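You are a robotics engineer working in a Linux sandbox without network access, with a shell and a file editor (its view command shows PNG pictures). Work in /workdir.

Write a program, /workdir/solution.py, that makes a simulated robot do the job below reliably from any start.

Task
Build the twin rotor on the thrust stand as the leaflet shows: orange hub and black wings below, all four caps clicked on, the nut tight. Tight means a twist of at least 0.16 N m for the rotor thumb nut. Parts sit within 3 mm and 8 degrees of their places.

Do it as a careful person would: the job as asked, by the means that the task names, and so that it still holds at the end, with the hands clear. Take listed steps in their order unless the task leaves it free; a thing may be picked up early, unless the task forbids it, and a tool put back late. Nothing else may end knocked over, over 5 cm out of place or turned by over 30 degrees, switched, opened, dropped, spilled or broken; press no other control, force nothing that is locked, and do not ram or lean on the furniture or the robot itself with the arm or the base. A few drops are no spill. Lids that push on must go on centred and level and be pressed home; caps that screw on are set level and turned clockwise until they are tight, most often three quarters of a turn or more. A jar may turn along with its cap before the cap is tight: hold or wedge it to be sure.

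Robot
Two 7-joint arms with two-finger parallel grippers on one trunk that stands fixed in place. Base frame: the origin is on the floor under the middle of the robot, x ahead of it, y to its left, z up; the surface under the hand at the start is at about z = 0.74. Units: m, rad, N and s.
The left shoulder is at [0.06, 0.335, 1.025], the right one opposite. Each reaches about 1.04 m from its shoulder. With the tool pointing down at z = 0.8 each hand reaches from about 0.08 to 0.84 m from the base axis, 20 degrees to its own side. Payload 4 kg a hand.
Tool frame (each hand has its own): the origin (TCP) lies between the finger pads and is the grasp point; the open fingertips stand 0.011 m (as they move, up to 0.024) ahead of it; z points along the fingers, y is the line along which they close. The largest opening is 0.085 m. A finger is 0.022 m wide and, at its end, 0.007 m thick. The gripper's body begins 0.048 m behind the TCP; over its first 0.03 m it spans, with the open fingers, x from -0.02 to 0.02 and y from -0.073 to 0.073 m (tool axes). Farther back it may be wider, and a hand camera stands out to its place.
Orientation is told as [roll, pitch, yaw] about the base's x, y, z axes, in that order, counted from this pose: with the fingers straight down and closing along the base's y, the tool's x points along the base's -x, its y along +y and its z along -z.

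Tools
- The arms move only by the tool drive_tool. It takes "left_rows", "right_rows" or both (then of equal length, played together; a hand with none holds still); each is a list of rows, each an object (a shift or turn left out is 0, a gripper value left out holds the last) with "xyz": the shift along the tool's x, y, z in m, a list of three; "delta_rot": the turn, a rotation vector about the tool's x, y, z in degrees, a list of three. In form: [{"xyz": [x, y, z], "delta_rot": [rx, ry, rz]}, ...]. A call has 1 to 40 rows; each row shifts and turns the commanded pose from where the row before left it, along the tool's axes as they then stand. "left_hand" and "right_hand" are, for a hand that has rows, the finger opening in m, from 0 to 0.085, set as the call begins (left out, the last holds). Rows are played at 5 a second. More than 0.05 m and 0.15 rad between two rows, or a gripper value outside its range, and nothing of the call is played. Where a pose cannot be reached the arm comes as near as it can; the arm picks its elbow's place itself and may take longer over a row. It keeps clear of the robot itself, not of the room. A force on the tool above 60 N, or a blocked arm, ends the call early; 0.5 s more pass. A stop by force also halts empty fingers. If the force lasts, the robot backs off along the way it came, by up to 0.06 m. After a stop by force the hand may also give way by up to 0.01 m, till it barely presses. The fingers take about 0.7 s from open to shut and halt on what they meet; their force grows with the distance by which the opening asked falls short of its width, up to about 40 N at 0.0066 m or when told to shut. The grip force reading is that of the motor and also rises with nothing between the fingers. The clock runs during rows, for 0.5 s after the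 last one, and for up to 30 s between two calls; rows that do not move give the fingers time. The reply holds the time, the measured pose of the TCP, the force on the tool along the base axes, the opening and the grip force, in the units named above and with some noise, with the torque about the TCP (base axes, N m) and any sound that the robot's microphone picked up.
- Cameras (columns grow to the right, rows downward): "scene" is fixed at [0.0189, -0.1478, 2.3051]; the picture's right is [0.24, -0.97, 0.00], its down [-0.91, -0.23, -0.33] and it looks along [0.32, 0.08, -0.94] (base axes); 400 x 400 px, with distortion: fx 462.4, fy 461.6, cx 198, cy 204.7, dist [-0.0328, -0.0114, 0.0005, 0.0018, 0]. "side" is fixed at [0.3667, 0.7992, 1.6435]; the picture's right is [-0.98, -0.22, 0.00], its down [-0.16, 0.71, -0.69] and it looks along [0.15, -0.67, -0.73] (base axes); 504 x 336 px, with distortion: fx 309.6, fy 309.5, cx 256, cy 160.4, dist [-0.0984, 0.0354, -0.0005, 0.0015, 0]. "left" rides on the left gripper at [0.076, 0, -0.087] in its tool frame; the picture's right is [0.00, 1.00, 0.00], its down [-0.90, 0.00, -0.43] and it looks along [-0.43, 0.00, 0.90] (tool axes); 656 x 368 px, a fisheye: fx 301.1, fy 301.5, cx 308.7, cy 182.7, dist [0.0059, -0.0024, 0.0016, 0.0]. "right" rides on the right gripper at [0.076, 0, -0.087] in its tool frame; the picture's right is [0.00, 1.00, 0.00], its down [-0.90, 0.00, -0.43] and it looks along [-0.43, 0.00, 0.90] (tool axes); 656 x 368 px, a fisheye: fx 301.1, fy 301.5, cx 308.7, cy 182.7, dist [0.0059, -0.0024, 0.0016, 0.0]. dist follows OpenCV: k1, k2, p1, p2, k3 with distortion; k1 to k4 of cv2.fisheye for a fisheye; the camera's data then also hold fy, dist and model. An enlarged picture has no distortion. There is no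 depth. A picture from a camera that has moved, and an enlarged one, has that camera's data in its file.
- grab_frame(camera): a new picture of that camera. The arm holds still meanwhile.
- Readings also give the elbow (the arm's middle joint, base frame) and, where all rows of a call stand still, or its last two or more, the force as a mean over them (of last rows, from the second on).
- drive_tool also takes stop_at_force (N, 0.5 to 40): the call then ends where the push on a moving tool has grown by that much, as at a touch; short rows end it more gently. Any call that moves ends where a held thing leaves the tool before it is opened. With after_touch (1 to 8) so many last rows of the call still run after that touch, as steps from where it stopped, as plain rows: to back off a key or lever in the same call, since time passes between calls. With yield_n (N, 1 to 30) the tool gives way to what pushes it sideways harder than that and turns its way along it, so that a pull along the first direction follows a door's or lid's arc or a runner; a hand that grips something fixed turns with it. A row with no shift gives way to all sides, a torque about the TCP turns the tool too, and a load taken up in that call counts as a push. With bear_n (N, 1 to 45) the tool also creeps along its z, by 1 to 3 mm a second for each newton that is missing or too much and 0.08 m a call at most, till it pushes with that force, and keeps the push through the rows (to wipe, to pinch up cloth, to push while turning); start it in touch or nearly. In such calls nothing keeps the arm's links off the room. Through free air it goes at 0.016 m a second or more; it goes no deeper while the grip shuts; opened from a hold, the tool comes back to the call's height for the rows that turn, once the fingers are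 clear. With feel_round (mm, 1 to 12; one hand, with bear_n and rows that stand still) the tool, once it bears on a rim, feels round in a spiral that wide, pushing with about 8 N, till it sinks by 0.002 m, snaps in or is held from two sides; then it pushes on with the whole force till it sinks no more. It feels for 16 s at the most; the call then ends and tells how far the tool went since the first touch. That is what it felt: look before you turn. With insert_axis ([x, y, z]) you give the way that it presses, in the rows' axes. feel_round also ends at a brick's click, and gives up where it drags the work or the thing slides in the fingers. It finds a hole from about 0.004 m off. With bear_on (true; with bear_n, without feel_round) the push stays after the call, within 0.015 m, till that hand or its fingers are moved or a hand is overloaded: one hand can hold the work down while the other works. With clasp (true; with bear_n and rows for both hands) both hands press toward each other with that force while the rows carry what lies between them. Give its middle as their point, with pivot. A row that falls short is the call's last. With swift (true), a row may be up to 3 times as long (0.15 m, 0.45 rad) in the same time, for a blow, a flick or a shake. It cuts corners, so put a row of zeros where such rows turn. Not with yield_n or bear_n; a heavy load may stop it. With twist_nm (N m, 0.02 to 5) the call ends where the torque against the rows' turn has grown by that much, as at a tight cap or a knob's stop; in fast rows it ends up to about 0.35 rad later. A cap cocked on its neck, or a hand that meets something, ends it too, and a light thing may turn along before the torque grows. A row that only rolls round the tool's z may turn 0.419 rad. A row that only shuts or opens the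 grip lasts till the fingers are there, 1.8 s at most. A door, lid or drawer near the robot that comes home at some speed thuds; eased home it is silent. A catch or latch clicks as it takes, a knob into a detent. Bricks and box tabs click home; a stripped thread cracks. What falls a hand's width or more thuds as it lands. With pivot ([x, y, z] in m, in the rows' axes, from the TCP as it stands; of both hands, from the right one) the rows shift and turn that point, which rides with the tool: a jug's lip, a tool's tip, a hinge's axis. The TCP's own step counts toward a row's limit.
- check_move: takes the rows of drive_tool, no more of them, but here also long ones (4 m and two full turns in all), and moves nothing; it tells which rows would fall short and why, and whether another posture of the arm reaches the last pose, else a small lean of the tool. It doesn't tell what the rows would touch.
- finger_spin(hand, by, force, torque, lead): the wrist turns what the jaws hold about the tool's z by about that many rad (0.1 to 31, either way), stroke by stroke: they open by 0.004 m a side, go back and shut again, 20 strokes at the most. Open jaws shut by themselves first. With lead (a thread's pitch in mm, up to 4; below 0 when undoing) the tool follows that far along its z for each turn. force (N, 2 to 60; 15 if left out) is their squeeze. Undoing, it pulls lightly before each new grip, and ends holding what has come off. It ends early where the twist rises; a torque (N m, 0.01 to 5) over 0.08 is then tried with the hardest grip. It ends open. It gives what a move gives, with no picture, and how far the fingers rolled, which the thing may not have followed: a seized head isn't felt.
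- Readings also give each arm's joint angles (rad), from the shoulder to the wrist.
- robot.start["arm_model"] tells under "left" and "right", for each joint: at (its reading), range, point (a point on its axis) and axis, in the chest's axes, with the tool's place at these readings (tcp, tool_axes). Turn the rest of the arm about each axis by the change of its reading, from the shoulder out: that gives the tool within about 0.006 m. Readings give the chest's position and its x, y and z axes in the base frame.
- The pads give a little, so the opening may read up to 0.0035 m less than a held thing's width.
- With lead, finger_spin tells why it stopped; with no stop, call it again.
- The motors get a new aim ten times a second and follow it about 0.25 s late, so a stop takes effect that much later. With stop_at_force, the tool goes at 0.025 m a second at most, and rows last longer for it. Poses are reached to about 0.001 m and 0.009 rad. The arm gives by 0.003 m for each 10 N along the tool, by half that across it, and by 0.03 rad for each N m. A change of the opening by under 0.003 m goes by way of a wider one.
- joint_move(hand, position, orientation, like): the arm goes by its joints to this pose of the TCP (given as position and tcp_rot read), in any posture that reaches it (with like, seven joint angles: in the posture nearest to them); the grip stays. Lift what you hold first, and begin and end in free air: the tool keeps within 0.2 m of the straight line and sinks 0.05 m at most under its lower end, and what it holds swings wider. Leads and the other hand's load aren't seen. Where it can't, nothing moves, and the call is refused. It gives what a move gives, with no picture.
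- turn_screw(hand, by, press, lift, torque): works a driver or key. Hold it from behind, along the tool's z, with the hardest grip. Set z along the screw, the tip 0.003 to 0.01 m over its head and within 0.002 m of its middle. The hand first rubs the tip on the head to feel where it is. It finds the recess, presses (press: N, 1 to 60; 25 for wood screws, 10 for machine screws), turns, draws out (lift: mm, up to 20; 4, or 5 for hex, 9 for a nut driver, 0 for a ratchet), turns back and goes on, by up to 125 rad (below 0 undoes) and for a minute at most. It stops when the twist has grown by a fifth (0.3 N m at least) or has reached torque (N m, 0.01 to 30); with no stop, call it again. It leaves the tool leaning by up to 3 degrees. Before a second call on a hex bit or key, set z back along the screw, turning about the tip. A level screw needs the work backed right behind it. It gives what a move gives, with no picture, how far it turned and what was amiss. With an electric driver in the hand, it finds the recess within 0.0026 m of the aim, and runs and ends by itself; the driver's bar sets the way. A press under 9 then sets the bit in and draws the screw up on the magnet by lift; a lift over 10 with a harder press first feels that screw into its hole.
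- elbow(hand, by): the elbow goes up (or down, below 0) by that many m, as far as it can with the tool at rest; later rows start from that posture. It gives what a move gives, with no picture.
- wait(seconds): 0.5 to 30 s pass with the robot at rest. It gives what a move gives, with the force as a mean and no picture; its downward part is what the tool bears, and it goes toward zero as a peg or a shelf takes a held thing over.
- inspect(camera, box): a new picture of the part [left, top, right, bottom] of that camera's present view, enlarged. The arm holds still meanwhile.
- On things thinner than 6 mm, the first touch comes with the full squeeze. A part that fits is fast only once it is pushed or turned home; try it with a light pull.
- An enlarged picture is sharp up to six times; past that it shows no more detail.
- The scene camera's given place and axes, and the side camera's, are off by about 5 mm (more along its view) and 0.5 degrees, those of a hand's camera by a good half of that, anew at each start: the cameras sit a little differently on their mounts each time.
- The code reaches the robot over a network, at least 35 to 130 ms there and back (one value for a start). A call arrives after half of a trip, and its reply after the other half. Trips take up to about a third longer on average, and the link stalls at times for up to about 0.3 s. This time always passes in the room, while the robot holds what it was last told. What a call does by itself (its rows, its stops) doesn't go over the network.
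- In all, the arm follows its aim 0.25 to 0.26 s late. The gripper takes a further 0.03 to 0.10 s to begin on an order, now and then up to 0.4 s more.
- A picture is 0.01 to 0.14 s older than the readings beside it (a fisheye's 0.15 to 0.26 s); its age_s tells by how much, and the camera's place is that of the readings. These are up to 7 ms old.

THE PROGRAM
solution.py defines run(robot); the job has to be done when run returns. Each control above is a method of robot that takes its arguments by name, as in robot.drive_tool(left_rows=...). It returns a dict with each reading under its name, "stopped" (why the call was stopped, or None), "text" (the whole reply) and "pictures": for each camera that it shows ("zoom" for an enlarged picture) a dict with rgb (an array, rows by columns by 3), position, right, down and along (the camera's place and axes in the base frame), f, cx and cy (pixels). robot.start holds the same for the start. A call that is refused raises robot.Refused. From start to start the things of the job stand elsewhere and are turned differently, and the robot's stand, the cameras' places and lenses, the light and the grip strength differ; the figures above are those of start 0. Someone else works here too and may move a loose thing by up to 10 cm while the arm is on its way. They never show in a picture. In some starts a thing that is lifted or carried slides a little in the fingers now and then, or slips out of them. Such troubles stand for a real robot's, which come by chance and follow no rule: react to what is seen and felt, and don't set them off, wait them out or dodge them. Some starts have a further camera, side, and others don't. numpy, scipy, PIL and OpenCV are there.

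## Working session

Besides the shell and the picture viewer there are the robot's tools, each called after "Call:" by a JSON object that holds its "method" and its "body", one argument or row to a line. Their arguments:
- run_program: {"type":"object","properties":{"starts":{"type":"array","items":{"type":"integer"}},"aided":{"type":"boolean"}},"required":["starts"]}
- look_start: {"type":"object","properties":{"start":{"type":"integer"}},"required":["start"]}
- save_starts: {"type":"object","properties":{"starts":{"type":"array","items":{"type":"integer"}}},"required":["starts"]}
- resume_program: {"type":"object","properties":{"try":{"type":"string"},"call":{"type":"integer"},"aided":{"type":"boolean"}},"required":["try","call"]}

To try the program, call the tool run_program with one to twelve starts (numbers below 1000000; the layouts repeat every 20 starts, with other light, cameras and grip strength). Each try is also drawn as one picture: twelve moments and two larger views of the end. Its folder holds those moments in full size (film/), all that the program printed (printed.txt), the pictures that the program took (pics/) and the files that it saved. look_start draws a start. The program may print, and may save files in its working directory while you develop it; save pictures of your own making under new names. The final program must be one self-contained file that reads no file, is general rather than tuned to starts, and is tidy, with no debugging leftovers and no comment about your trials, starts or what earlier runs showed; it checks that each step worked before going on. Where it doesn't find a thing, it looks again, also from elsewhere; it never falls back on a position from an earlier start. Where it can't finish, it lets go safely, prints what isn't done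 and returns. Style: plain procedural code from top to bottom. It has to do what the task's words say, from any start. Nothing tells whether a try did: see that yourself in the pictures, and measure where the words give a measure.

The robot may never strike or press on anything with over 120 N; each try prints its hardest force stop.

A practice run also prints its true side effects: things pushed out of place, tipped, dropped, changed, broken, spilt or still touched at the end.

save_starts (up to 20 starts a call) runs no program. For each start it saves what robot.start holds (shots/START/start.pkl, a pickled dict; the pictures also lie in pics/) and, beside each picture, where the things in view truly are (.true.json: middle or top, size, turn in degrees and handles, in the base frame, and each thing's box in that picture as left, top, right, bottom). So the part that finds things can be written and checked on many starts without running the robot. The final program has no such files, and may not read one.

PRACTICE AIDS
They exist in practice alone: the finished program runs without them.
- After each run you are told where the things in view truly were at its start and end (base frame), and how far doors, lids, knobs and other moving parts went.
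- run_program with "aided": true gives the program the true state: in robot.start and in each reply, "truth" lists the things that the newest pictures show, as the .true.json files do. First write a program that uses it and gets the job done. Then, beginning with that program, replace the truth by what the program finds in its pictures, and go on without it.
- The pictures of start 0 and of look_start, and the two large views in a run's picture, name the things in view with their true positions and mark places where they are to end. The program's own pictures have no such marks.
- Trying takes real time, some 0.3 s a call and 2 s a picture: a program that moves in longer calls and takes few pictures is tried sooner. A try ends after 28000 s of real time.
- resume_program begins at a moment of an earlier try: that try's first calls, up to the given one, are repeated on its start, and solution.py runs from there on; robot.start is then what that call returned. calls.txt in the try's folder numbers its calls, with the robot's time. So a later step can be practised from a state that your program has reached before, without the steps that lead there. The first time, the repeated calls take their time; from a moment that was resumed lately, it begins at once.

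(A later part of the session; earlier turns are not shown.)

Call:
{"method": "run_program", "body": {
  "starts": [0,1,6,19]
}}

```text
start 0: the program crashed; ended at 1206 s after 416 calls; force stops 0; side effects: none; picture: runs/015_start0/film.png
truly, at the start (base frame, m): ring motor middle [0.381, -0.043, 0.75], turned 1.0 degrees; orange rotor hub middle [0.617, 0.228, 0.757], turned 19.0 degrees; black rotor wing middle [0.385, 0.061, 0.744], turned 1.0 degrees; black rotor wing middle [0.483, 0.388, 0.746], turned 78.0 degrees; spacer sleeve middle [0.477, -0.072, 0.75], turned 12.0 degrees; ring motor middle [0.479, 0.124, 0.75], turned 113.0 degrees; blue rotor hub middle [0.614, -0.453, 0.757], turned 102.0 degrees; white rotor wing middle [0.443, -0.418, 0.744], turned -115.0 degrees; white rotor wing middle [0.79, -0.267, 0.744], turned -72.0 degrees; solar panel middle [0.757, 0.002, 0.748], turned -19.0 degrees; pin cap middle [0.56, 0.419, 0.747], turned 77.0 degrees; pin cap middle [0.362, 0.119, 0.747], turned -121.0 degrees; pin cap middle [0.334, -0.174, 0.747], turned 17.0 degrees; pin cap middle [0.476, -0.017, 0.747], turned -136.0 degrees; rotor thumb nut middle [0.648, 0.032, 0.748], turned -130.0 degrees; wing rest middle [0.47, 0.249, 0.745], turned 78.0 degrees
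truly, at the end (base frame, m): ring motor middle [0.555, 0.02, 0.864], turned 0.0 degrees; orange rotor hub middle [0.555, 0.02, 0.817], turned 90.0 degrees; black rotor wing middle [0.554, -0.081, 0.811], turned -90.0 degrees; black rotor wing middle [0.554, 0.121, 0.811], turned 90.0 degrees; spacer sleeve middle [0.555, 0.02, 0.844], turned 31.0 degrees; ring motor middle [0.555, 0.02, 0.79], turned 111.0 degrees; blue rotor hub middle [0.555, 0.02, 0.891], turned -177.0 degrees; white rotor wing middle [0.454, 0.016, 0.885], turned -178.0 degrees; white rotor wing middle [0.655, 0.024, 0.885], turned 2.0 degrees; solar panel middle [0.555, 0.02, 0.916], turned 0.0 degrees; pin cap middle [0.585, 0.022, 0.899], turned 78.0 degrees; pin cap middle [0.554, 0.05, 0.825], turned -76.0 degrees; pin cap middle [0.525, 0.018, 0.899], turned 21.0 degrees; pin cap middle [0.555, -0.01, 0.825], turned -46.0 degrees; rotor thumb nut middle [0.555, 0.02, 0.933], turned -132.0 degrees; wing rest middle [0.47, 0.249, 0.745], turned 78.0 degrees
cap: it doesn't go on
nut: the arm fell short
Traceback (most recent call last):
  File "solution.py", line 1768, in run
    _run(Proxy(robot))
    ~~~~^^^^^^^^^^^^^^
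  File "solution.py", line 1712, in run
    build(robot)
    ~~~~~^^^^^^^
  File "solution.py", line 1705, in build
    clear_hands(robot)
    ~~~~~~~~~~~^^^^^^^
  File "solution.py", line 1669, in clear_hands
    withdraw(robot, hand)
    ~~~~~~~~^^^^^^^^^^^^^
  File "solution.py", line 909, in withdraw
    travel(robot, hand, passed[::-1])
    ~~~~~~^^^^^^^^^^^^^^^^^^^^^^^^^^^
  File "solution.py", line 337, in travel
    raise Setback("the arm fell short")
<run_path>.Setback: the arm fell short

start 1: the program crashed; ended at 1449 s after 522 calls; force stops 0; side effects: none; picture: runs/015_start1/film.png
truly, at the start (base frame, m): ring motor middle [0.55, -0.002, 0.75], turned 149.0 degrees; orange rotor hub middle [0.29, 0.247, 0.757], turned 37.0 degrees; black rotor wing middle [0.478, 0.475, 0.744], turned -75.0 degrees; black rotor wing middle [0.575, 0.4, 0.744], turned 99.0 degrees; spacer sleeve middle [0.48, 0.168, 0.75], turned 140.0 degrees; ring motor middle [0.371, -0.275, 0.75], turned -89.0 degrees; blue rotor hub middle [0.474, -0.409, 0.757], turned -35.0 degrees; white rotor wing middle [0.656, -0.281, 0.744], turned -53.0 degrees; white rotor wing middle [0.248, -0.207, 0.744], turned -73.0 degrees; solar panel middle [0.649, -0.1, 0.748], turned -61.0 degrees; pin cap middle [0.342, 0.119, 0.747], turned 18.0 degrees; pin cap middle [0.265, 0.352, 0.747], turned -111.0 degrees; pin cap middle [0.461, -0.114, 0.747], turned 0.0 degrees; pin cap middle [0.269, -0.407, 0.747], turned -61.0 degrees; rotor thumb nut middle [0.585, 0.112, 0.748], turned -107.0 degrees; wing rest middle [0.485, 0.295, 0.745], turned 90.0 degrees
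truly, at the end (base frame, m): ring motor middle [0.455, 0.02, 0.79], turned 145.0 degrees; orange rotor hub middle [0.455, 0.02, 0.817], turned 89.0 degrees; black rotor wing middle [0.454, -0.08, 0.811], turned -91.0 degrees; black rotor wing middle [0.457, 0.121, 0.811], turned 89.0 degrees; spacer sleeve middle [0.455, 0.02, 0.844], turned 157.0 degrees; ring motor middle [0.455, 0.02, 0.864], turned -89.0 degrees; blue rotor hub middle [0.455, 0.02, 0.891], turned 0.0 degrees; white rotor wing middle [0.556, 0.021, 0.885], turned 1.0 degrees; white rotor wing middle [0.355, 0.022, 0.885], turned 178.0 degrees; solar panel middle [0.455, 0.02, 0.916], turned -89.0 degrees; pin cap middle [0.455, -0.01, 0.825], turned 16.0 degrees; pin cap middle [0.425, 0.02, 0.899], turned -104.0 degrees; pin cap middle [0.455, 0.05, 0.825], turned 59.0 degrees; pin cap middle [0.485, 0.02, 0.899], turned -48.0 degrees; rotor thumb nut middle [0.455, 0.02, 0.933], turned -42.0 degrees; wing rest middle [0.485, 0.295, 0.745], turned 90.0 degrees
white wing: it doesn't go on
white wing: stopped in row 8 (left hand): the held thing left the tool
cap: it doesn't go on
nut: the arm fell short
Traceback (most recent call last):
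  File "solution.py", line 1768, in run
    _run(Proxy(robot))
    ~~~~^^^^^^^^^^^^^^
  File "solution.py", line 1712, in run
    build(robot)
    ~~~~~^^^^^^^
  File "solution.py", line 1705, in build
    clear_hands(robot)
    ~~~~~~~~~~~^^^^^^^
  File "solution.py", line 1669, in clear_hands
    withdraw(robot, hand)
    ~~~~~~~~^^^^^^^^^^^^^
  File "solution.py", line 909, in withdraw
    travel(robot, hand, passed[::-1])
    ~~~~~~^^^^^^^^^^^^^^^^^^^^^^^^^^^
  File "solution.py", line 337, in travel
    raise Setback("the arm fell short")
<run_path>.Setback: the arm fell short

start 6: the program crashed; ended at 1440 s after 544 calls; force stops 0; side effects: none; picture: runs/015_start6/film.png
truly, at the start (base frame, m): ring motor middle [0.387, -0.246, 0.75], turned 159.0 degrees; orange rotor hub middle [0.407, 0.114, 0.757], turned -10.0 degrees; black rotor wing middle [0.402, 0.431, 0.744], turned -146.0 degrees; black rotor wing middle [0.531, 0.234, 0.748], turned -102.0 degrees; spacer sleeve middle [0.462, -0.129, 0.75], turned -108.0 degrees; ring motor middle [0.475, -0.186, 0.75], turned 16.0 degrees; blue rotor hub middle [0.354, -0.39, 0.757], turned -77.0 degrees; white rotor wing middle [0.606, -0.209, 0.746], turned -96.0 degrees; white rotor wing middle [0.713, -0.066, 0.744], turned 79.0 degrees; solar panel middle [0.823, -0.103, 0.748], turned 78.0 degrees; pin cap middle [0.61, 0.163, 0.747], turned 122.0 degrees; pin cap middle [0.379, 0.028, 0.747], turned -81.0 degrees; pin cap middle [0.461, -0.262, 0.747], turned -6.0 degrees; pin cap middle [0.69, -0.175, 0.747], turned 21.0 degrees; rotor thumb nut middle [0.389, -0.028, 0.748], turned 42.0 degrees; wing rest middle [0.556, 0.294, 0.745], turned 80.0 degrees
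truly, at the end (base frame, m): ring motor middle [0.555, -0.03, 0.864], turned 158.0 degrees; orange rotor hub middle [0.555, -0.03, 0.817], turned 91.0 degrees; black rotor wing middle [0.558, -0.13, 0.811], turned -88.0 degrees; black rotor wing middle [0.552, 0.071, 0.811], turned 92.0 degrees; spacer sleeve middle [0.555, -0.03, 0.844], turned -109.0 degrees; ring motor middle [0.555, -0.03, 0.79], turned 14.0 degrees; blue rotor hub middle [0.555, -0.03, 0.891], turned -180.0 degrees; white rotor wing middle [0.454, -0.031, 0.885], turned -179.0 degrees; white rotor wing middle [0.655, -0.029, 0.885], turned 1.0 degrees; solar panel middle [0.555, -0.03, 0.916], turned 90.0 degrees; pin cap middle [0.554, 0.0, 0.825], turned 137.0 degrees; pin cap middle [0.556, -0.06, 0.825], turned -97.0 degrees; pin cap middle [0.585, -0.03, 0.899], turned -7.0 degrees; pin cap middle [0.525, -0.03, 0.899], turned 22.0 degrees; rotor thumb nut middle [0.555, -0.03, 0.935], turned 167.0 degrees; wing rest middle [0.583, -0.287, 0.745], turned -96.0 degrees
motor: stopped in row 18 (right hand): the force on the tool changed by as much as was asked
white wing: it doesn't go on
white wing: it doesn't go on
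nut: the arm fell short
Traceback (most recent call last):
  File "solution.py", line 1768, in run
    _run(Proxy(robot))
    ~~~~^^^^^^^^^^^^^^
  File "solution.py", line 1712, in run
    build(robot)
    ~~~~~^^^^^^^
  File "solution.py", line 1705, in build
    clear_hands(robot)
    ~~~~~~~~~~~^^^^^^^
  File "solution.py", line 1669, in clear_hands
    withdraw(robot, hand)
    ~~~~~~~~^^^^^^^^^^^^^
  File "solution.py", line 909, in withdraw
    travel(robot, hand, passed[::-1])
    ~~~~~~^^^^^^^^^^^^^^^^^^^^^^^^^^^
  File "solution.py", line 337, in travel
    raise Setback("the arm fell short")
<run_path>.Setback: the arm fell short

start 19: the program ran to its end; ended at 1024 s after 339 calls; force stops 0; side effects: none; picture: runs/015_start19/film.png
truly, at the start (base frame, m): ring motor middle [0.563, 0.137, 0.75], turned 94.0 degrees; orange rotor hub middle [0.566, 0.381, 0.757], turned 119.0 degrees; black rotor wing middle [0.358, 0.402, 0.751], turned 85.0 degrees; black rotor wing middle [0.435, 0.253, 0.744], turned -7.0 degrees; spacer sleeve middle [0.571, 0.303, 0.75], turned 21.0 degrees; ring motor middle [0.347, 0.115, 0.75], turned 117.0 degrees; blue rotor hub middle [0.337, -0.003, 0.757], turned -44.0 degrees; white rotor wing middle [0.517, -0.182, 0.746], turned 168.0 degrees; white rotor wing middle [0.403, -0.18, 0.751], turned 82.0 degrees; solar panel middle [0.719, 0.093, 0.748], turned 48.0 degrees; pin cap middle [0.57, 0.227, 0.747], turned -136.0 degrees; pin cap middle [0.256, 0.193, 0.747], turned -128.0 degrees; pin cap middle [0.301, -0.193, 0.747], turned -25.0 degrees; pin cap middle [0.235, -0.299, 0.747], turned -44.0 degrees; rotor thumb nut middle [0.444, -0.349, 0.748], turned 35.0 degrees; wing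 rest middle [0.458, -0.141, 0.745], turned -98.0 degrees
truly, at the end (base frame, m): ring motor middle [0.455, 0.12, 0.864], turned 94.0 degrees; orange rotor hub middle [0.455, 0.12, 0.817], turned 90.0 degrees; black rotor wing middle [0.456, 0.02, 0.811], turned -90.0 degrees; black rotor wing middle [0.453, 0.221, 0.811], turned 92.0 degrees; spacer sleeve middle [0.455, 0.12, 0.844], turned -9.0 degrees; ring motor middle [0.455, 0.12, 0.79], turned 118.0 degrees; blue rotor hub middle [0.455, 0.12, 0.891], turned 0.0 degrees; white rotor wing middle [0.355, 0.12, 0.885], turned -180.0 degrees; white rotor wing middle [0.556, 0.119, 0.885], turned -1.0 degrees; solar panel middle [0.455, 0.12, 0.916], turned 90.0 degrees; pin cap middle [0.455, 0.151, 0.825], turned -165.0 degrees; pin cap middle [0.455, 0.09, 0.825], turned -137.0 degrees; pin cap middle [0.485, 0.12, 0.899], turned -23.0 degrees; pin cap middle [0.425, 0.12, 0.899], turned 91.0 degrees; rotor thumb nut middle [0.455, 0.12, 0.933], turned -27.0 degrees; wing rest middle [0.388, 0.384, 0.745], turned 85.0 degrees
steps 15 sim 1024 s, real 1724 s, 69 pictures
```

```bash
cd /workdir; for s in 0 1 6 19; do echo == $s; grep -A14 "\] nut .* to stand" runs/015_start$s/detail.txt | cut -c1-420; done; ls runs/015_start19 | grep -v "^s[0-9t]"
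```

```text
== 0
[973/1700 c399 #81] nut left tilt +0 grip 0 cost 2.2 from [651.2 270.3 739.9 | -0.0 -0.0 0.0] to stand
[979/1707 c401 #82]    seen [650.3 269.8 739.9 | 0.0 -0.0 0.0] 0.92 moved [-0.9 -0.5 -0.0 | 0.0 -0.0 0.0]
[986/1713 c403 #82]    shut 31.2 [0.5 0.9 0.3] 39.5 [0.8 1.1 -0.6 | -0.2 0.1 0.1]
[992/1725 c406 #83]    held [0.0 0.0 -0.0 | -0.0 -0.0 0.0] 0.84 slid [-3.4 0.0 -3.4 | 0.0 3.0 -0.0] 0.89
[996/1732 c408 #83]    lower to 9.5: [-0.1 -0.4 9.0 | 0.0 0.0 -0.0] [-2.6 -0.5  0.4]  
[1062/1809 c409 #83]    spin [-0.1 -0.6 5.4 | 1.3 -0.1 89.6] [ 0.6 -0.3  1. ] 0.0472 
      fingers rolled: 17.279 / strokes: 6
[1121/1877 c410 #83]    spin [-0.1 -0.9 3.8 | -0.0 -0.2 89.9] [0.5 1.2 0.8] 0.0465 
      fingers rolled: 12.566 / strokes: 5
[1174/1933 c411 #83]    spin [0.4 1.1 3.4 | 0.3 0.4 -119.3] [-0.6 -0.1 -0.7] 0.0461 
      fingers rolled: 7.418 / strokes: 5 / stopped: the twist at the wrist rose to the torque asked for
[1185/1945 c412 #83]    spin [0.6 1.3 3.7 | 0.3 0.4 -119.1] [ 0.2 -0.1  0.4] 0.0472 
      fingers rolled: 0.0 / strokes: 2 / stopped: the twist at the wrist rose to the torque asked for
[1197/1958 c413 #83]    spin [0.7 1.5 3.9 | 0.3 0.4 -119.4] [ 0.3  0.1 -0.6] 0.0472 
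      fingers rolled: 0.0 / strokes: 2 / stopped: the twist at the wrist rose to the torque asked for
== 1
[1203/2123 c505 #106] nut left tilt +0 grip 0 cost 1.6 from [584.3 111.6 739.9 | 0.0 0.0 0.0] to stand
[1208/2130 c507 #107]    seen [585.0 111.7 739.9 | 0.0 0.0 0.0] 0.90 moved [0.7 0.1 -0.0 | 0.0 -0.0 0.0]
[1215/2135 c509 #107]    shut 30.8 [-0.9  0.5  1.6] 29.4 [-0.2 1.4 0.2 | -0.2 -0.0 0.2]
[1221/2148 c512 #108]    held [0.1 0.0 -0.1 | 0.0 -0.0 0.0] 0.77 slid [-3.1 -0.1 -3.9 | -0.1 3.0 -0.0] 0.89
[1226/2155 c514 #108]    lower to 9.5: [-1.1 -0.9 10.3 | -0.2 0.1 0.1] [-0.1 -0.3  1.8]  
[1292/2238 c515 #108]    spin [-0.7 -2.7 7.6 | -2.2 2.3 60.0] [-0.4  1.1 -0.6] 0.0471 
      fingers rolled: 17.802 / strokes: 6
[1351/2317 c516 #108]    spin [-1.3 -3.2 6.8 | -1.8 3.0 59.9] [0.  0.8 0. ] 0.0471 
      fingers rolled: 12.566 / strokes: 5
[1420/2390 c517 #108]    spin [2.3 -3.1 6.1 | -1.0 4.6 121.3] [-0.1  1.   0. ] 0.0471 
      fingers rolled: 11.903 / strokes: 6 / stopped: the twist at the wrist rose to the torque asked for
[1431/2403 c518 #108]    spin [2.5 -3.5 6.3 | -0.8 4.6 120.2] [ 0.1  0.4 -0.3] 0.0471 
      fingers rolled: 0.017 / strokes: 2 / stopped: the twist at the wrist rose to the torque asked for
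[1443/2416 c519 #108]    spin [2.6 -3.8 6.5 | -0.7 4.7 119.3] [ 0.2  0.2 -0.3] 0.0465 
      fingers rolled: 0.017 / strokes: 2 / stopped: the twist at the wrist rose to the torque asked for
== 6
[1285/2207 c530 #109] nut left tilt +0 grip 0 cost 2.1 from [350.7 -131.1 740.0 | -0.0 -0.0 0.0] to stand
[1291/2213 c532 #110]    seen [350.8 -131.6 739.9 | -0.0 -0.0 0.0] 0.82 moved [0.1 -0.5 -0.1 | -0.0 -0.0 0.0]
[1297/2219 c534 #110]    shut 32.0 [ 0.4  0.5 -0.1] 28.6 [-0.5 0.1 0.8 | 0.2 -0.0 -0.1]
[1306/2237 c537 #111]    held [0.0 -0.2 -0.0 | 0.0 -0.0 0.0] 0.70 slid [-0.3 -0.3 -0.7 | -0.0 -0.4 0.0] 0.78
[1311/2244 c539 #111]    lower to 9.5: [-0.4 -0.1 7.9 | 0.2 0.0 -0.0] [ 0.4 -0.3 -0.2] STOP 
[1376/2327 c540 #111]    spin [-0.6 0.6 4.0 | 0.0 0.7 140.0] [0.5 0.4 0. ] 0.0478 
      fingers rolled: 16.406 / strokes: 6
[1435/2388 c541 #111]    spin [0.3 -0.1 1.1 | 0.5 0.3 129.7] [-0.6  0.2  0.5] 0.0474 
      fingers rolled: 12.741 / strokes: 5
[1439/2392 c543 #111]    SETBACK the arm fell short
== 19
[776/1365 c318 #66] nut right tilt +0 grip 0 cost 2.3 from [443.4 -348.5 740.0 | 0.0 -0.0 0.0] to stand
[782/1373 c320 #67]    seen [443.5 -348.0 739.9 | 0.0 -0.0 0.0] 0.84 moved [0.1 0.5 -0.1 | 0.0 0.0 0.0]
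[788/1380 c322 #67]    shut 31.7 [-0.1  0.7  0. ] 44.8 [0.5 0.6 -0.1 | -0.2 -0.1 -0.1]
[795/1394 c325 #68]    held [0.1 0.1 -0.1 | 0.0 -0.0 0.0] 0.85 slid [-0.4 0.2 -0.6 | -0.1 -0.5 0.0] 0.92
[800/1401 c327 #68]    lower to 9.5: [0.0 -0.3 9.3 | 0.2 -0.1 -0.0] [ 0.5  1.6 -0.2]  
[861/1491 c328 #68]    spin [-0.1 0.7 6.7 | 0.2 -0.1 -80.5] [-0.4  0.4 -0.4] 0.0466 
      fingers rolled: 13.963 / strokes: 5
[920/1584 c329 #68]    spin [-0.1 1.2 4.4 | 0.6 -0.3 -81.1] [ 0.1  0.5 -0.5] 0.0466 
      fingers rolled: 12.566 / strokes: 5
[988/1685 c330 #68]    spin [0.2 0.3 2.8 | -0.2 -0.3 1.3] [ 0.  0. -1.] 0.0459 
      fingers rolled: 11.903 / strokes: 6 / stopped: the twist at the wrist rose to the torque asked for
[1000/1699 c331 #68]    spin [0.2 0.3 3.0 | -0.1 -0.4 0.8] [-0.6  0.2 -0.2] 0.0459 
      fingers rolled: 0.0 / strokes: 2 / stopped: the twist at the wrist rose to the torque asked for
[1011/1711 c332 #68]    spin [0.0 0.3 3.1 | 0.0 -0.4 0.7] [-0.3 -0.2 -0.5] 0.0459 
      fingers rolled: 0.0 / strokes: 2 / stopped: the twist at the wrist rose to the torque asked for
calls.txt
detail.txt
film
film.png
pics
printed.txt
replies.txt
solution.py
```

```bash
cd /workdir && cat runs/015_start0/detail.txt | cut -c1-175 | sed 's/^\[[0-9]*\/[0-9]* /[/' | grep -v checkpoint | tail -95 | head -82
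```

```text
[c196 #44]    lower to -3.0: [-0.7 -0.1 -2.0 | -0.0 0.3 0.0] [2.7 1.4 0.6]  
[c199 #45]    after [0.3 -0.0 -0.2 | 0.0 0.0 -0.0] 1.00
[c203 #45] motor left tilt +38 grip 3 cost 2.4 from [381.5 -42.6 740.0 | 0.0 -0.0 0.0] to stand
[c205 #46]    seen [381.2 -42.8 740.0 | -0.0 0.0 0.0] 0.96 moved [-0.3 -0.2 -0.0 | -0.0 0.0 -0.0]
[c207 #46]    shut 42.6 [ 0.  -0.3  0.1] 39.6 [-1.5 0.5 -0.7 | 0.2 0.1 -0.2]
[c210 #47]    held [-0.1 -0.0 0.3 | 0.0 -0.0 -0.0] 0.91 slid [-0.4 -0.0 0.3 | 0.1 -0.1 -0.0] 0.84
[c213 #47]    lower to -3.0: [-0.3 -0.2 0.3 | -0.0 0.1 -0.0] [-3.2  2.8  6.5]  
[c217 #48]    after [-0.2 -0.1 -0.2 | 0.0 0.0 -0.0] 0.86
[c221 #48] blue hub right tilt -15 grip 25 cost 2.6 from [614.0 -453.1 739.7 | -0.0 0.0 102.5] to stand
[c223 #49]    seen [614.4 -454.2 739.7 | -0.0 0.0 102.5] 0.88 moved [-1.2 -0.2 -0.0 | -0.0 -0.0 -0.0]
[c225 #49]    shut 21.9 [-0.1  1.  -0.1] 39.6 [-0.4 -0.8 0.1 | -0.1 -0.1 0.1]
[c228 #50]    held [0.2 -0.0 0.1 | 0.0 0.0 0.0] 0.86 slid [0.8 -0.0 -0.8 | 0.0 -0.3 0.0] 0.88
[c230 #50]    lower to -3.0: [-0.4 0.4 -0.3 | -0.2 0.1 -0.2] [ 1.2 -0.4  4. ]  
[c234 #51]    hub [0.3 -0.3 134.0 | -0.0 -0.0 180.0] 0.84
[c234 #51]    after [-0.0 0.1 -0.1 | -0.0 0.0 -0.0] 0.84
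[c238 #51] white wing right tilt -15 grip 12 cost 3.9 from [472.8 -354.2 740.9 | -0.0 2.5 -115.2] to blue hub
[c242 #53]    seen [472.4 -354.3 738.4 | -0.8 1.4 -114.9] 0.88 moved [0.4 -0.3 -2.4 | -0.8 -1.1 0.3]
[c244 #53]    shut 16.1 [-0.6  0.7  0.9] 39.6 [0.2 0.3 -0.9 | 0.0 0.3 -0.1]
[c247 #54]    held [0.0 0.1 0.0 | 0.0 0.0 -0.2] 0.84 slid [-0.8 -0.0 2.7 | 0.0 1.6 -0.0] 0.94
[c247 #54]    hub [-0.1 -0.2 134.0 | -0.0 -0.0 -179.9] 0.81
[c249 #54]    lower to -3.0: [-0.7 -0.1 1.2 | -0.2 0.3 -0.0] [-0.2  0.7  4.3]  
[c253 #55]    hub [0.2 0.0 134.0 | -0.0 -0.0 -178.8] 0.74
[c253 #55]    after [-0.0 -0.0 -0.3 | -0.0 1.4 -1.2] 0.98
[c257 #55] white wing right tilt -25 grip 16 cost 6.1 from [767.6 -199.3 741.0 | 0.0 2.5 -71.7] to blue hub
[c261 #57]    seen [767.4 -199.5 738.1 | 0.3 1.4 -71.6] 0.88 moved [0.2 -0.3 -2.9 | 0.3 -1.2 0.1]
[c263 #57]    shut 16.1 [-0.1  0.3  0.8] 40.1 [-0.3 -0.7 0.6 | -0.1 0.2 -0.1]
[c266 #58]    held [-0.1 0.3 0.1 | -0.0 0.0 -0.7] 0.84 slid [0.6 0.4 3.8 | 0.0 2.1 -0.7] 0.87
[c266 #58]    hub [0.0 -0.0 134.0 | -0.0 -0.0 178.2] 0.00
[c268 #58]    lower to -3.0: [0.1 0.9 -0.2 | 0.1 0.1 -0.1] [-1.3 -1.3  3.3]  
[c272 #59]    hub [0.1 0.0 134.0 | -0.0 -0.0 -178.9] 0.85
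[c272 #59]    after [-0.0 0.2 0.5 | -0.0 0.5 0.5] 0.95
[c276 #59] cap left tilt -15 grip 5 cost 2.8 from [333.4 -173.1 740.0 | -0.0 0.0 0.0] to blue hub
[c278 #60]    seen [333.2 -173.7 740.0 | -0.0 0.0 0.0] 0.98 moved [-0.2 -0.6 -0.0 | 0.0 0.0 0.0]
[c280 #60]    shut 15.5 [-0.4 -0.6  0. ] 39.7 [0.1 -0.6 0.4 | 0.2 0.0 0.0]
[c283 #61]    held [0.0 0.1 0.0 | 0.0 -0.0 0.0] 1.00 slid [0.6 0.0 -0.6 | -0.0 -1.4 0.0] 1.00
[c283 #61]    hub [-0.4 0.2 134.0 | -0.0 0.0 -178.2] 0.76
[c285 #61]    lower to -3.0: [-0.5 0.3 1.0 | -0.0 0.0 0.0] [-1.   0.1  6.1]  
[c286 #61]    lower to -12.0: [-0.0 0.8 -0.5 | 0.3 0.6 0.1] [-3.9  1.1 17.8]  heard: snap
[c287 #61]    squared by -1.8
[c290 #62]    hub [-0.1 0.2 134.0 | -0.0 0.0 180.0] 0.70
[c290 #62]    after [0.0 -0.0 0.6 | 0.0 0.0 0.0] 0.79
[c294 #62] cap left tilt +0 grip 0 cost 3.1 from [560.5 419.1 740.0 | 0.0 -0.0 0.0] to blue hub
[c296 #63]    seen [560.3 419.1 740.0 | 0.0 0.0 0.0] 0.99 moved [-0.2 -0.0 -0.0 | -0.0 0.0 0.0]
[c298 #63]    shut 15.3 [ 0.4  0.2 -0.3] 39.6 [0.2 -0.5 -0.9 | -0.1 0.0 -0.0]
[c301 #64]    held [-0.1 0.0 0.1 | -0.0 0.0 -0.0] 0.78 slid [-2.6 0.0 -3.5 | 0.0 -3.8 0.0] 1.00
[c301 #64]    hub [-0.1 0.1 134.0 | -0.0 0.0 179.9] 0.69
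[c303 #64]    lower to -3.0: [1.1 -0.3 4.9 | 0.1 0.1 0.1] [0.4 0.2 1.5] STOP 
[c305 #64]    lower to -3.0: [1.5 -0.5 4.9 | -0.0 -0.1 -0.0] [0.7 0.4 1.5] STOP 
[c307 #64]    lower to -3.0: [0.9 -0.6 4.7 | -0.0 -0.1 -0.0] [-0.9 -0.3  0.2] STOP 
[c309 #64]    lower to -3.0: [1.6 -0.7 4.7 | -0.0 -0.1 -0.0] [ 0.4 -0.5  1.4] STOP 
[c311 #64]    lower to -3.0: [0.6 0.3 4.8 | -0.0 -0.1 -0.0] [-1.   0.   1.8] STOP 
[c313 #64]    lower to -3.0: [1.1 -0.4 4.9 | -0.0 -0.1 -0.0] [-0.5 -0.4  1.1] STOP 
[c316 #65]    held [0.0 0.0 0.0 | 0.0 -0.0 -0.0] 1.00 slid [0.6 0.0 0.6 | 0.0 -0.3 -0.0] 1.00
[c316 #65]    hub [-0.0 0.0 134.0 | -0.0 0.0 -179.5] 0.67
[c318 #65]    lower to -3.0: [1.2 -0.2 4.8 | -0.0 -0.4 -0.0] [-0.3  0.7  0.5] STOP 
[c320 #65]    lower to -3.0: [1.0 -0.7 4.2 | -0.3 -0.1 -0.1] [-0.4 -0.5  9.5]  
[c322 #65]    lower to -3.0: [0.9 -1.2 4.1 | -0.3 -0.1 -0.1] [-0.4 -0.5 11. ]  
[c324 #65]    lower to -3.0: [1.3 -0.9 4.1 | -0.2 -0.2 -0.0] [ 0.2  0.1 10. ]  
[c326 #65]    lower to -3.0: [-1.5 -1.0 3.3 | -0.1 0.6 -0.2] [-2.6  1.1  2.4] STOP 
[c328 #65]    lower to -3.0: [1.6 -0.3 5.0 | -0.0 0.0 -0.2] [ 0.5 -0.1  0.7] STOP 
[c330 #65]    SETBACK it doesn't go on
[c334 #65]    lower to -4.0: [0.1 -0.0 -3.0 | -0.0 -0.1 -0.1] [-0.2  0.   0.8] STOP 
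[c360 #75] leaflet 0.62 [775. 328.]; rest 0.88 [470. 249.]; rest 0.81 [ 585. -255.]; cap 0.93 [413. -90.]; panel 0.61 [ 412. -250.]; nut 0.78 [651. 270.]
[c362 #75] cap right tilt +0 grip 0 cost 2.5 from [412.9 -90.1 740.0 | -0.0 -0.0 0.0] to blue hub
[c364 #76]    seen [413.6 -90.2 740.0 | -0.0 0.0 0.0] 0.94 moved [0.6 -0.0 -0.0 | -0.0 0.0 0.0]
[c366 #76]    shut 15.6 [ 0.1 -0.4  0.6] 40.4 [0.6 0.4 -1.6 | 0.1 0.0 -0.1]
[c369 #77]    held [-0.1 -0.0 0.0 | -0.0 0.0 -0.0] 0.71 slid [-2.8 -0.0 -3.7 | 0.0 -4.0 0.0] 0.96
[c369 #77]    hub [0.0 -0.0 134.0 | -0.0 0.0 -178.7] 0.66
[c371 #77]    lower to -3.0: [-1.0 0.6 3.0 | 0.2 -0.1 0.1] [-2.  -0.3  6.9]  
[c372 #77]    lower to -12.0: [-2.2 1.0 -4.0 | 0.1 0.1 0.1] [-5.7 -3.2 10.2]  heard: snap
[c376 #78]    hub [-0.0 -0.1 134.0 | -0.0 0.0 -176.7] 0.74
[c376 #78]    after [-0.1 -0.0 1.1 | 0.0 -0.0 0.0] 0.80
[c380 #78] panel left tilt -15 grip 5 cost 3.1 from [412.1 -250.2 739.7 | -0.0 -0.0 45.3] to stand
[c382 #79]    seen [412.0 -249.8 739.5 | -0.0 -0.0 45.4] 0.94 moved [0.1 0.4 -0.2 | 0.0 -0.0 0.1]
[c384 #79]    shut 23.7 [0.  0.  1.1] 39.2 [0.5 0.0 -0.0 | 0.0 0.2 -0.0]
[c387 #80]    held [-0.0 0.0 0.0 | 0.0 0.0 0.4] 0.90 slid [-0.1 0.0 0.4 | 0.0 -0.2 0.4] 0.87
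[c389 #80]    lower to -3.0: [0.3 0.1 13.9 | -0.1 -0.2 0.0] [-0.6 -0.3 -1.3] STOP 
[c391 #80]    lower to -3.0: [0.1 0.3 -0.5 | 0.1 -0.1 -0.0] [-4.4  0.5  3.6]  
[c395 #81]    after [0.0 0.1 -0.5 | -0.0 0.0 -0.1] 0.82
[c399 #81] nut left tilt +0 grip 0 cost 2.2 from [651.2 270.3 739.9 | -0.0 -0.0 0.0] to stand
[c401 #82]    seen [650.3 269.8 739.9 | 0.0 -0.0 0.0] 0.92 moved [-0.9 -0.5 -0.0 | 0.0 -0.0 0.0]
[c403 #82]    shut 31.2 [0.5 0.9 0.3] 39.5 [0.8 1.1 -0.6 | -0.2 0.1 0.1]
```

```bash
cd /workdir && ls && wc -l src/* && cat mk.sh && cat hooks.py
```

```text
__pycache__
ba.py
ba2.py
base.py
calR0.npy
chk.py
cov.py
dbg.py
det.py
dev.py
devutil.py
dims.py
geo.py
hooks.py
k.py
kin.py
lf.py
lf2.py
lf3.py
m.py
mk.sh
mkworlds.py
mont.png
mont.py
mont2.png
o1.txt
off.py
old
pics
prof
rep.py
runs
shots
solution.py
src
st.py
start0
t1.py
t2.py
tr.py
w.py
w2.py
worlds.pkl
   91 src/a_head.py
  162 src/b_shapes.py
  121 src/c_arms.py
  134 src/d_fit.py
  215 src/e_find.py
  210 src/f_reach.py
   83 src/g_calibrate.py
  265 src/h_plan.py
   84 src/i_stock.py
  347 src/j_work.py
 1712 total
#!/bin/bash
cd /workdir
if [ $# -eq 0 ]; then cat src/*.py | grep -v '# dev$' > solution.py; else cat src/*.py "$@" > solution.py; fi
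python -m py_compile solution.py && wc -l solution.py


# ================================================================ DEV HOOKS
import pickle, time, re, copy
np.set_printoptions(precision=2, suppress=True, linewidth=170)
T0 = time.time()
DEV = {"n": 0, "t": 0, "calls": 0}
def fmt(T):
    return '[%.1f %.1f %.1f | %.1f %.1f %.1f]' % (*(T[:3,3]*1000), *Rotation.from_matrix(T[:3,:3]).as_euler('xyz',degrees=True))
_snap, _run = snap, run
class Proxy:
    def __init__(self, robot): self._r = robot; self.start = robot.start; self.Refused = robot.Refused
    def __getattr__(self, name):
        def call(**kw):
            DEV["calls"] += 1
            try: r = getattr(self._r, name)(**kw)
            except self._r.Refused as e:
                detail("REFUSED", name, e); raise
            if name == "check_move": DEV["check"] = r["text"][:200]
            if "t" in r: DEV["t"] = r["t"]; DEV["reply"] = r
            with open("replies.txt", "a") as f:
                f.write("%d %s %s\n%s\n" % (DEV["calls"], name, {k: (len(v) if k.endswith("rows") else v) for k, v in kw.items()}, r.get("text")))
            return r
        return call
def extra(reply):
    return " / ".join(l for l in reply["text"].splitlines() if not re.match("t:|left_|right_|chest|(left|right) joints allow", l))
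def sounds(reply):
    return " ".join(l for l in reply["text"].splitlines() if re.search("sound|click|thud|crack|microphone|heard", l))
def snap(robot, hand, point, radius):
    p = _snap(robot, hand, point, radius)
    DEV["n"] += 1
    q = {k: v for k, v in p.items() if k not in ("tones", "image")}
    q["png"] = cv2.imencode(".png", p["image"][:, :, ::-1])[1]; q["t"] = DEV["t"]
    q["calibration"] = arms[hand]["calibration"].copy(); q["things"] = world.get("things"); q["grey"] = arms[hand].get("grey")
    pickle.dump(q, open("s%03d.pkl" % DEV["n"], "wb"))
    p["n"] = DEV["n"]
    return p
def detail(*a):
    with open("detail.txt", "a") as f: print("[%.0f/%.0f c%d #%d]" % (DEV["t"], time.time() - T0, DEV["calls"], DEV["n"]), *a, file=f)
def log(*a):
    detail(*a)
def describe(pl):
    G = pl['hold']; t = lean(G @ FINGERS_DOWN) / DEG * (1 if G[2, 0] <= 1e-6 else -1)
    return '%s tilt %+.0f grip %d cost %.1f from %s to %s' % (pl['hand'], t, pl['grip'], pl['cost'], fmt(pl["part"]["place"]), pl['goal']['base'] if pl['goal']['base'] != 'table' else 'TABLE ' + fmt(pl['goal']['seat']))
def checkpoint(index):
    A = {h: dict(a, lens=dict(a["lens"], rgb=np.zeros(a["lens"]["rgb"].shape[:2] + (0,)))) for h, a in arms.items()}
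    pickle.dump((world, A, DEV["calls"], DEV["n"]), open("state%02d.pkl" % index, "wb"))
    detail("checkpoint", index)
def restore(robot, blob):
    W, A, DEV["calls"], DEV["n"] = pickle.loads(blob)
    world.update(W)
    for h in HANDS: arms[h].update(A[h])
    note(robot.start)
    return Proxy(robot)
def run(robot):
    _run(Proxy(robot))
    print("steps %d" % steps_done(), "sim %.0f s, real %.0f s, %d pictures" % (DEV["t"], time.time() - T0, DEV["n"]))
```

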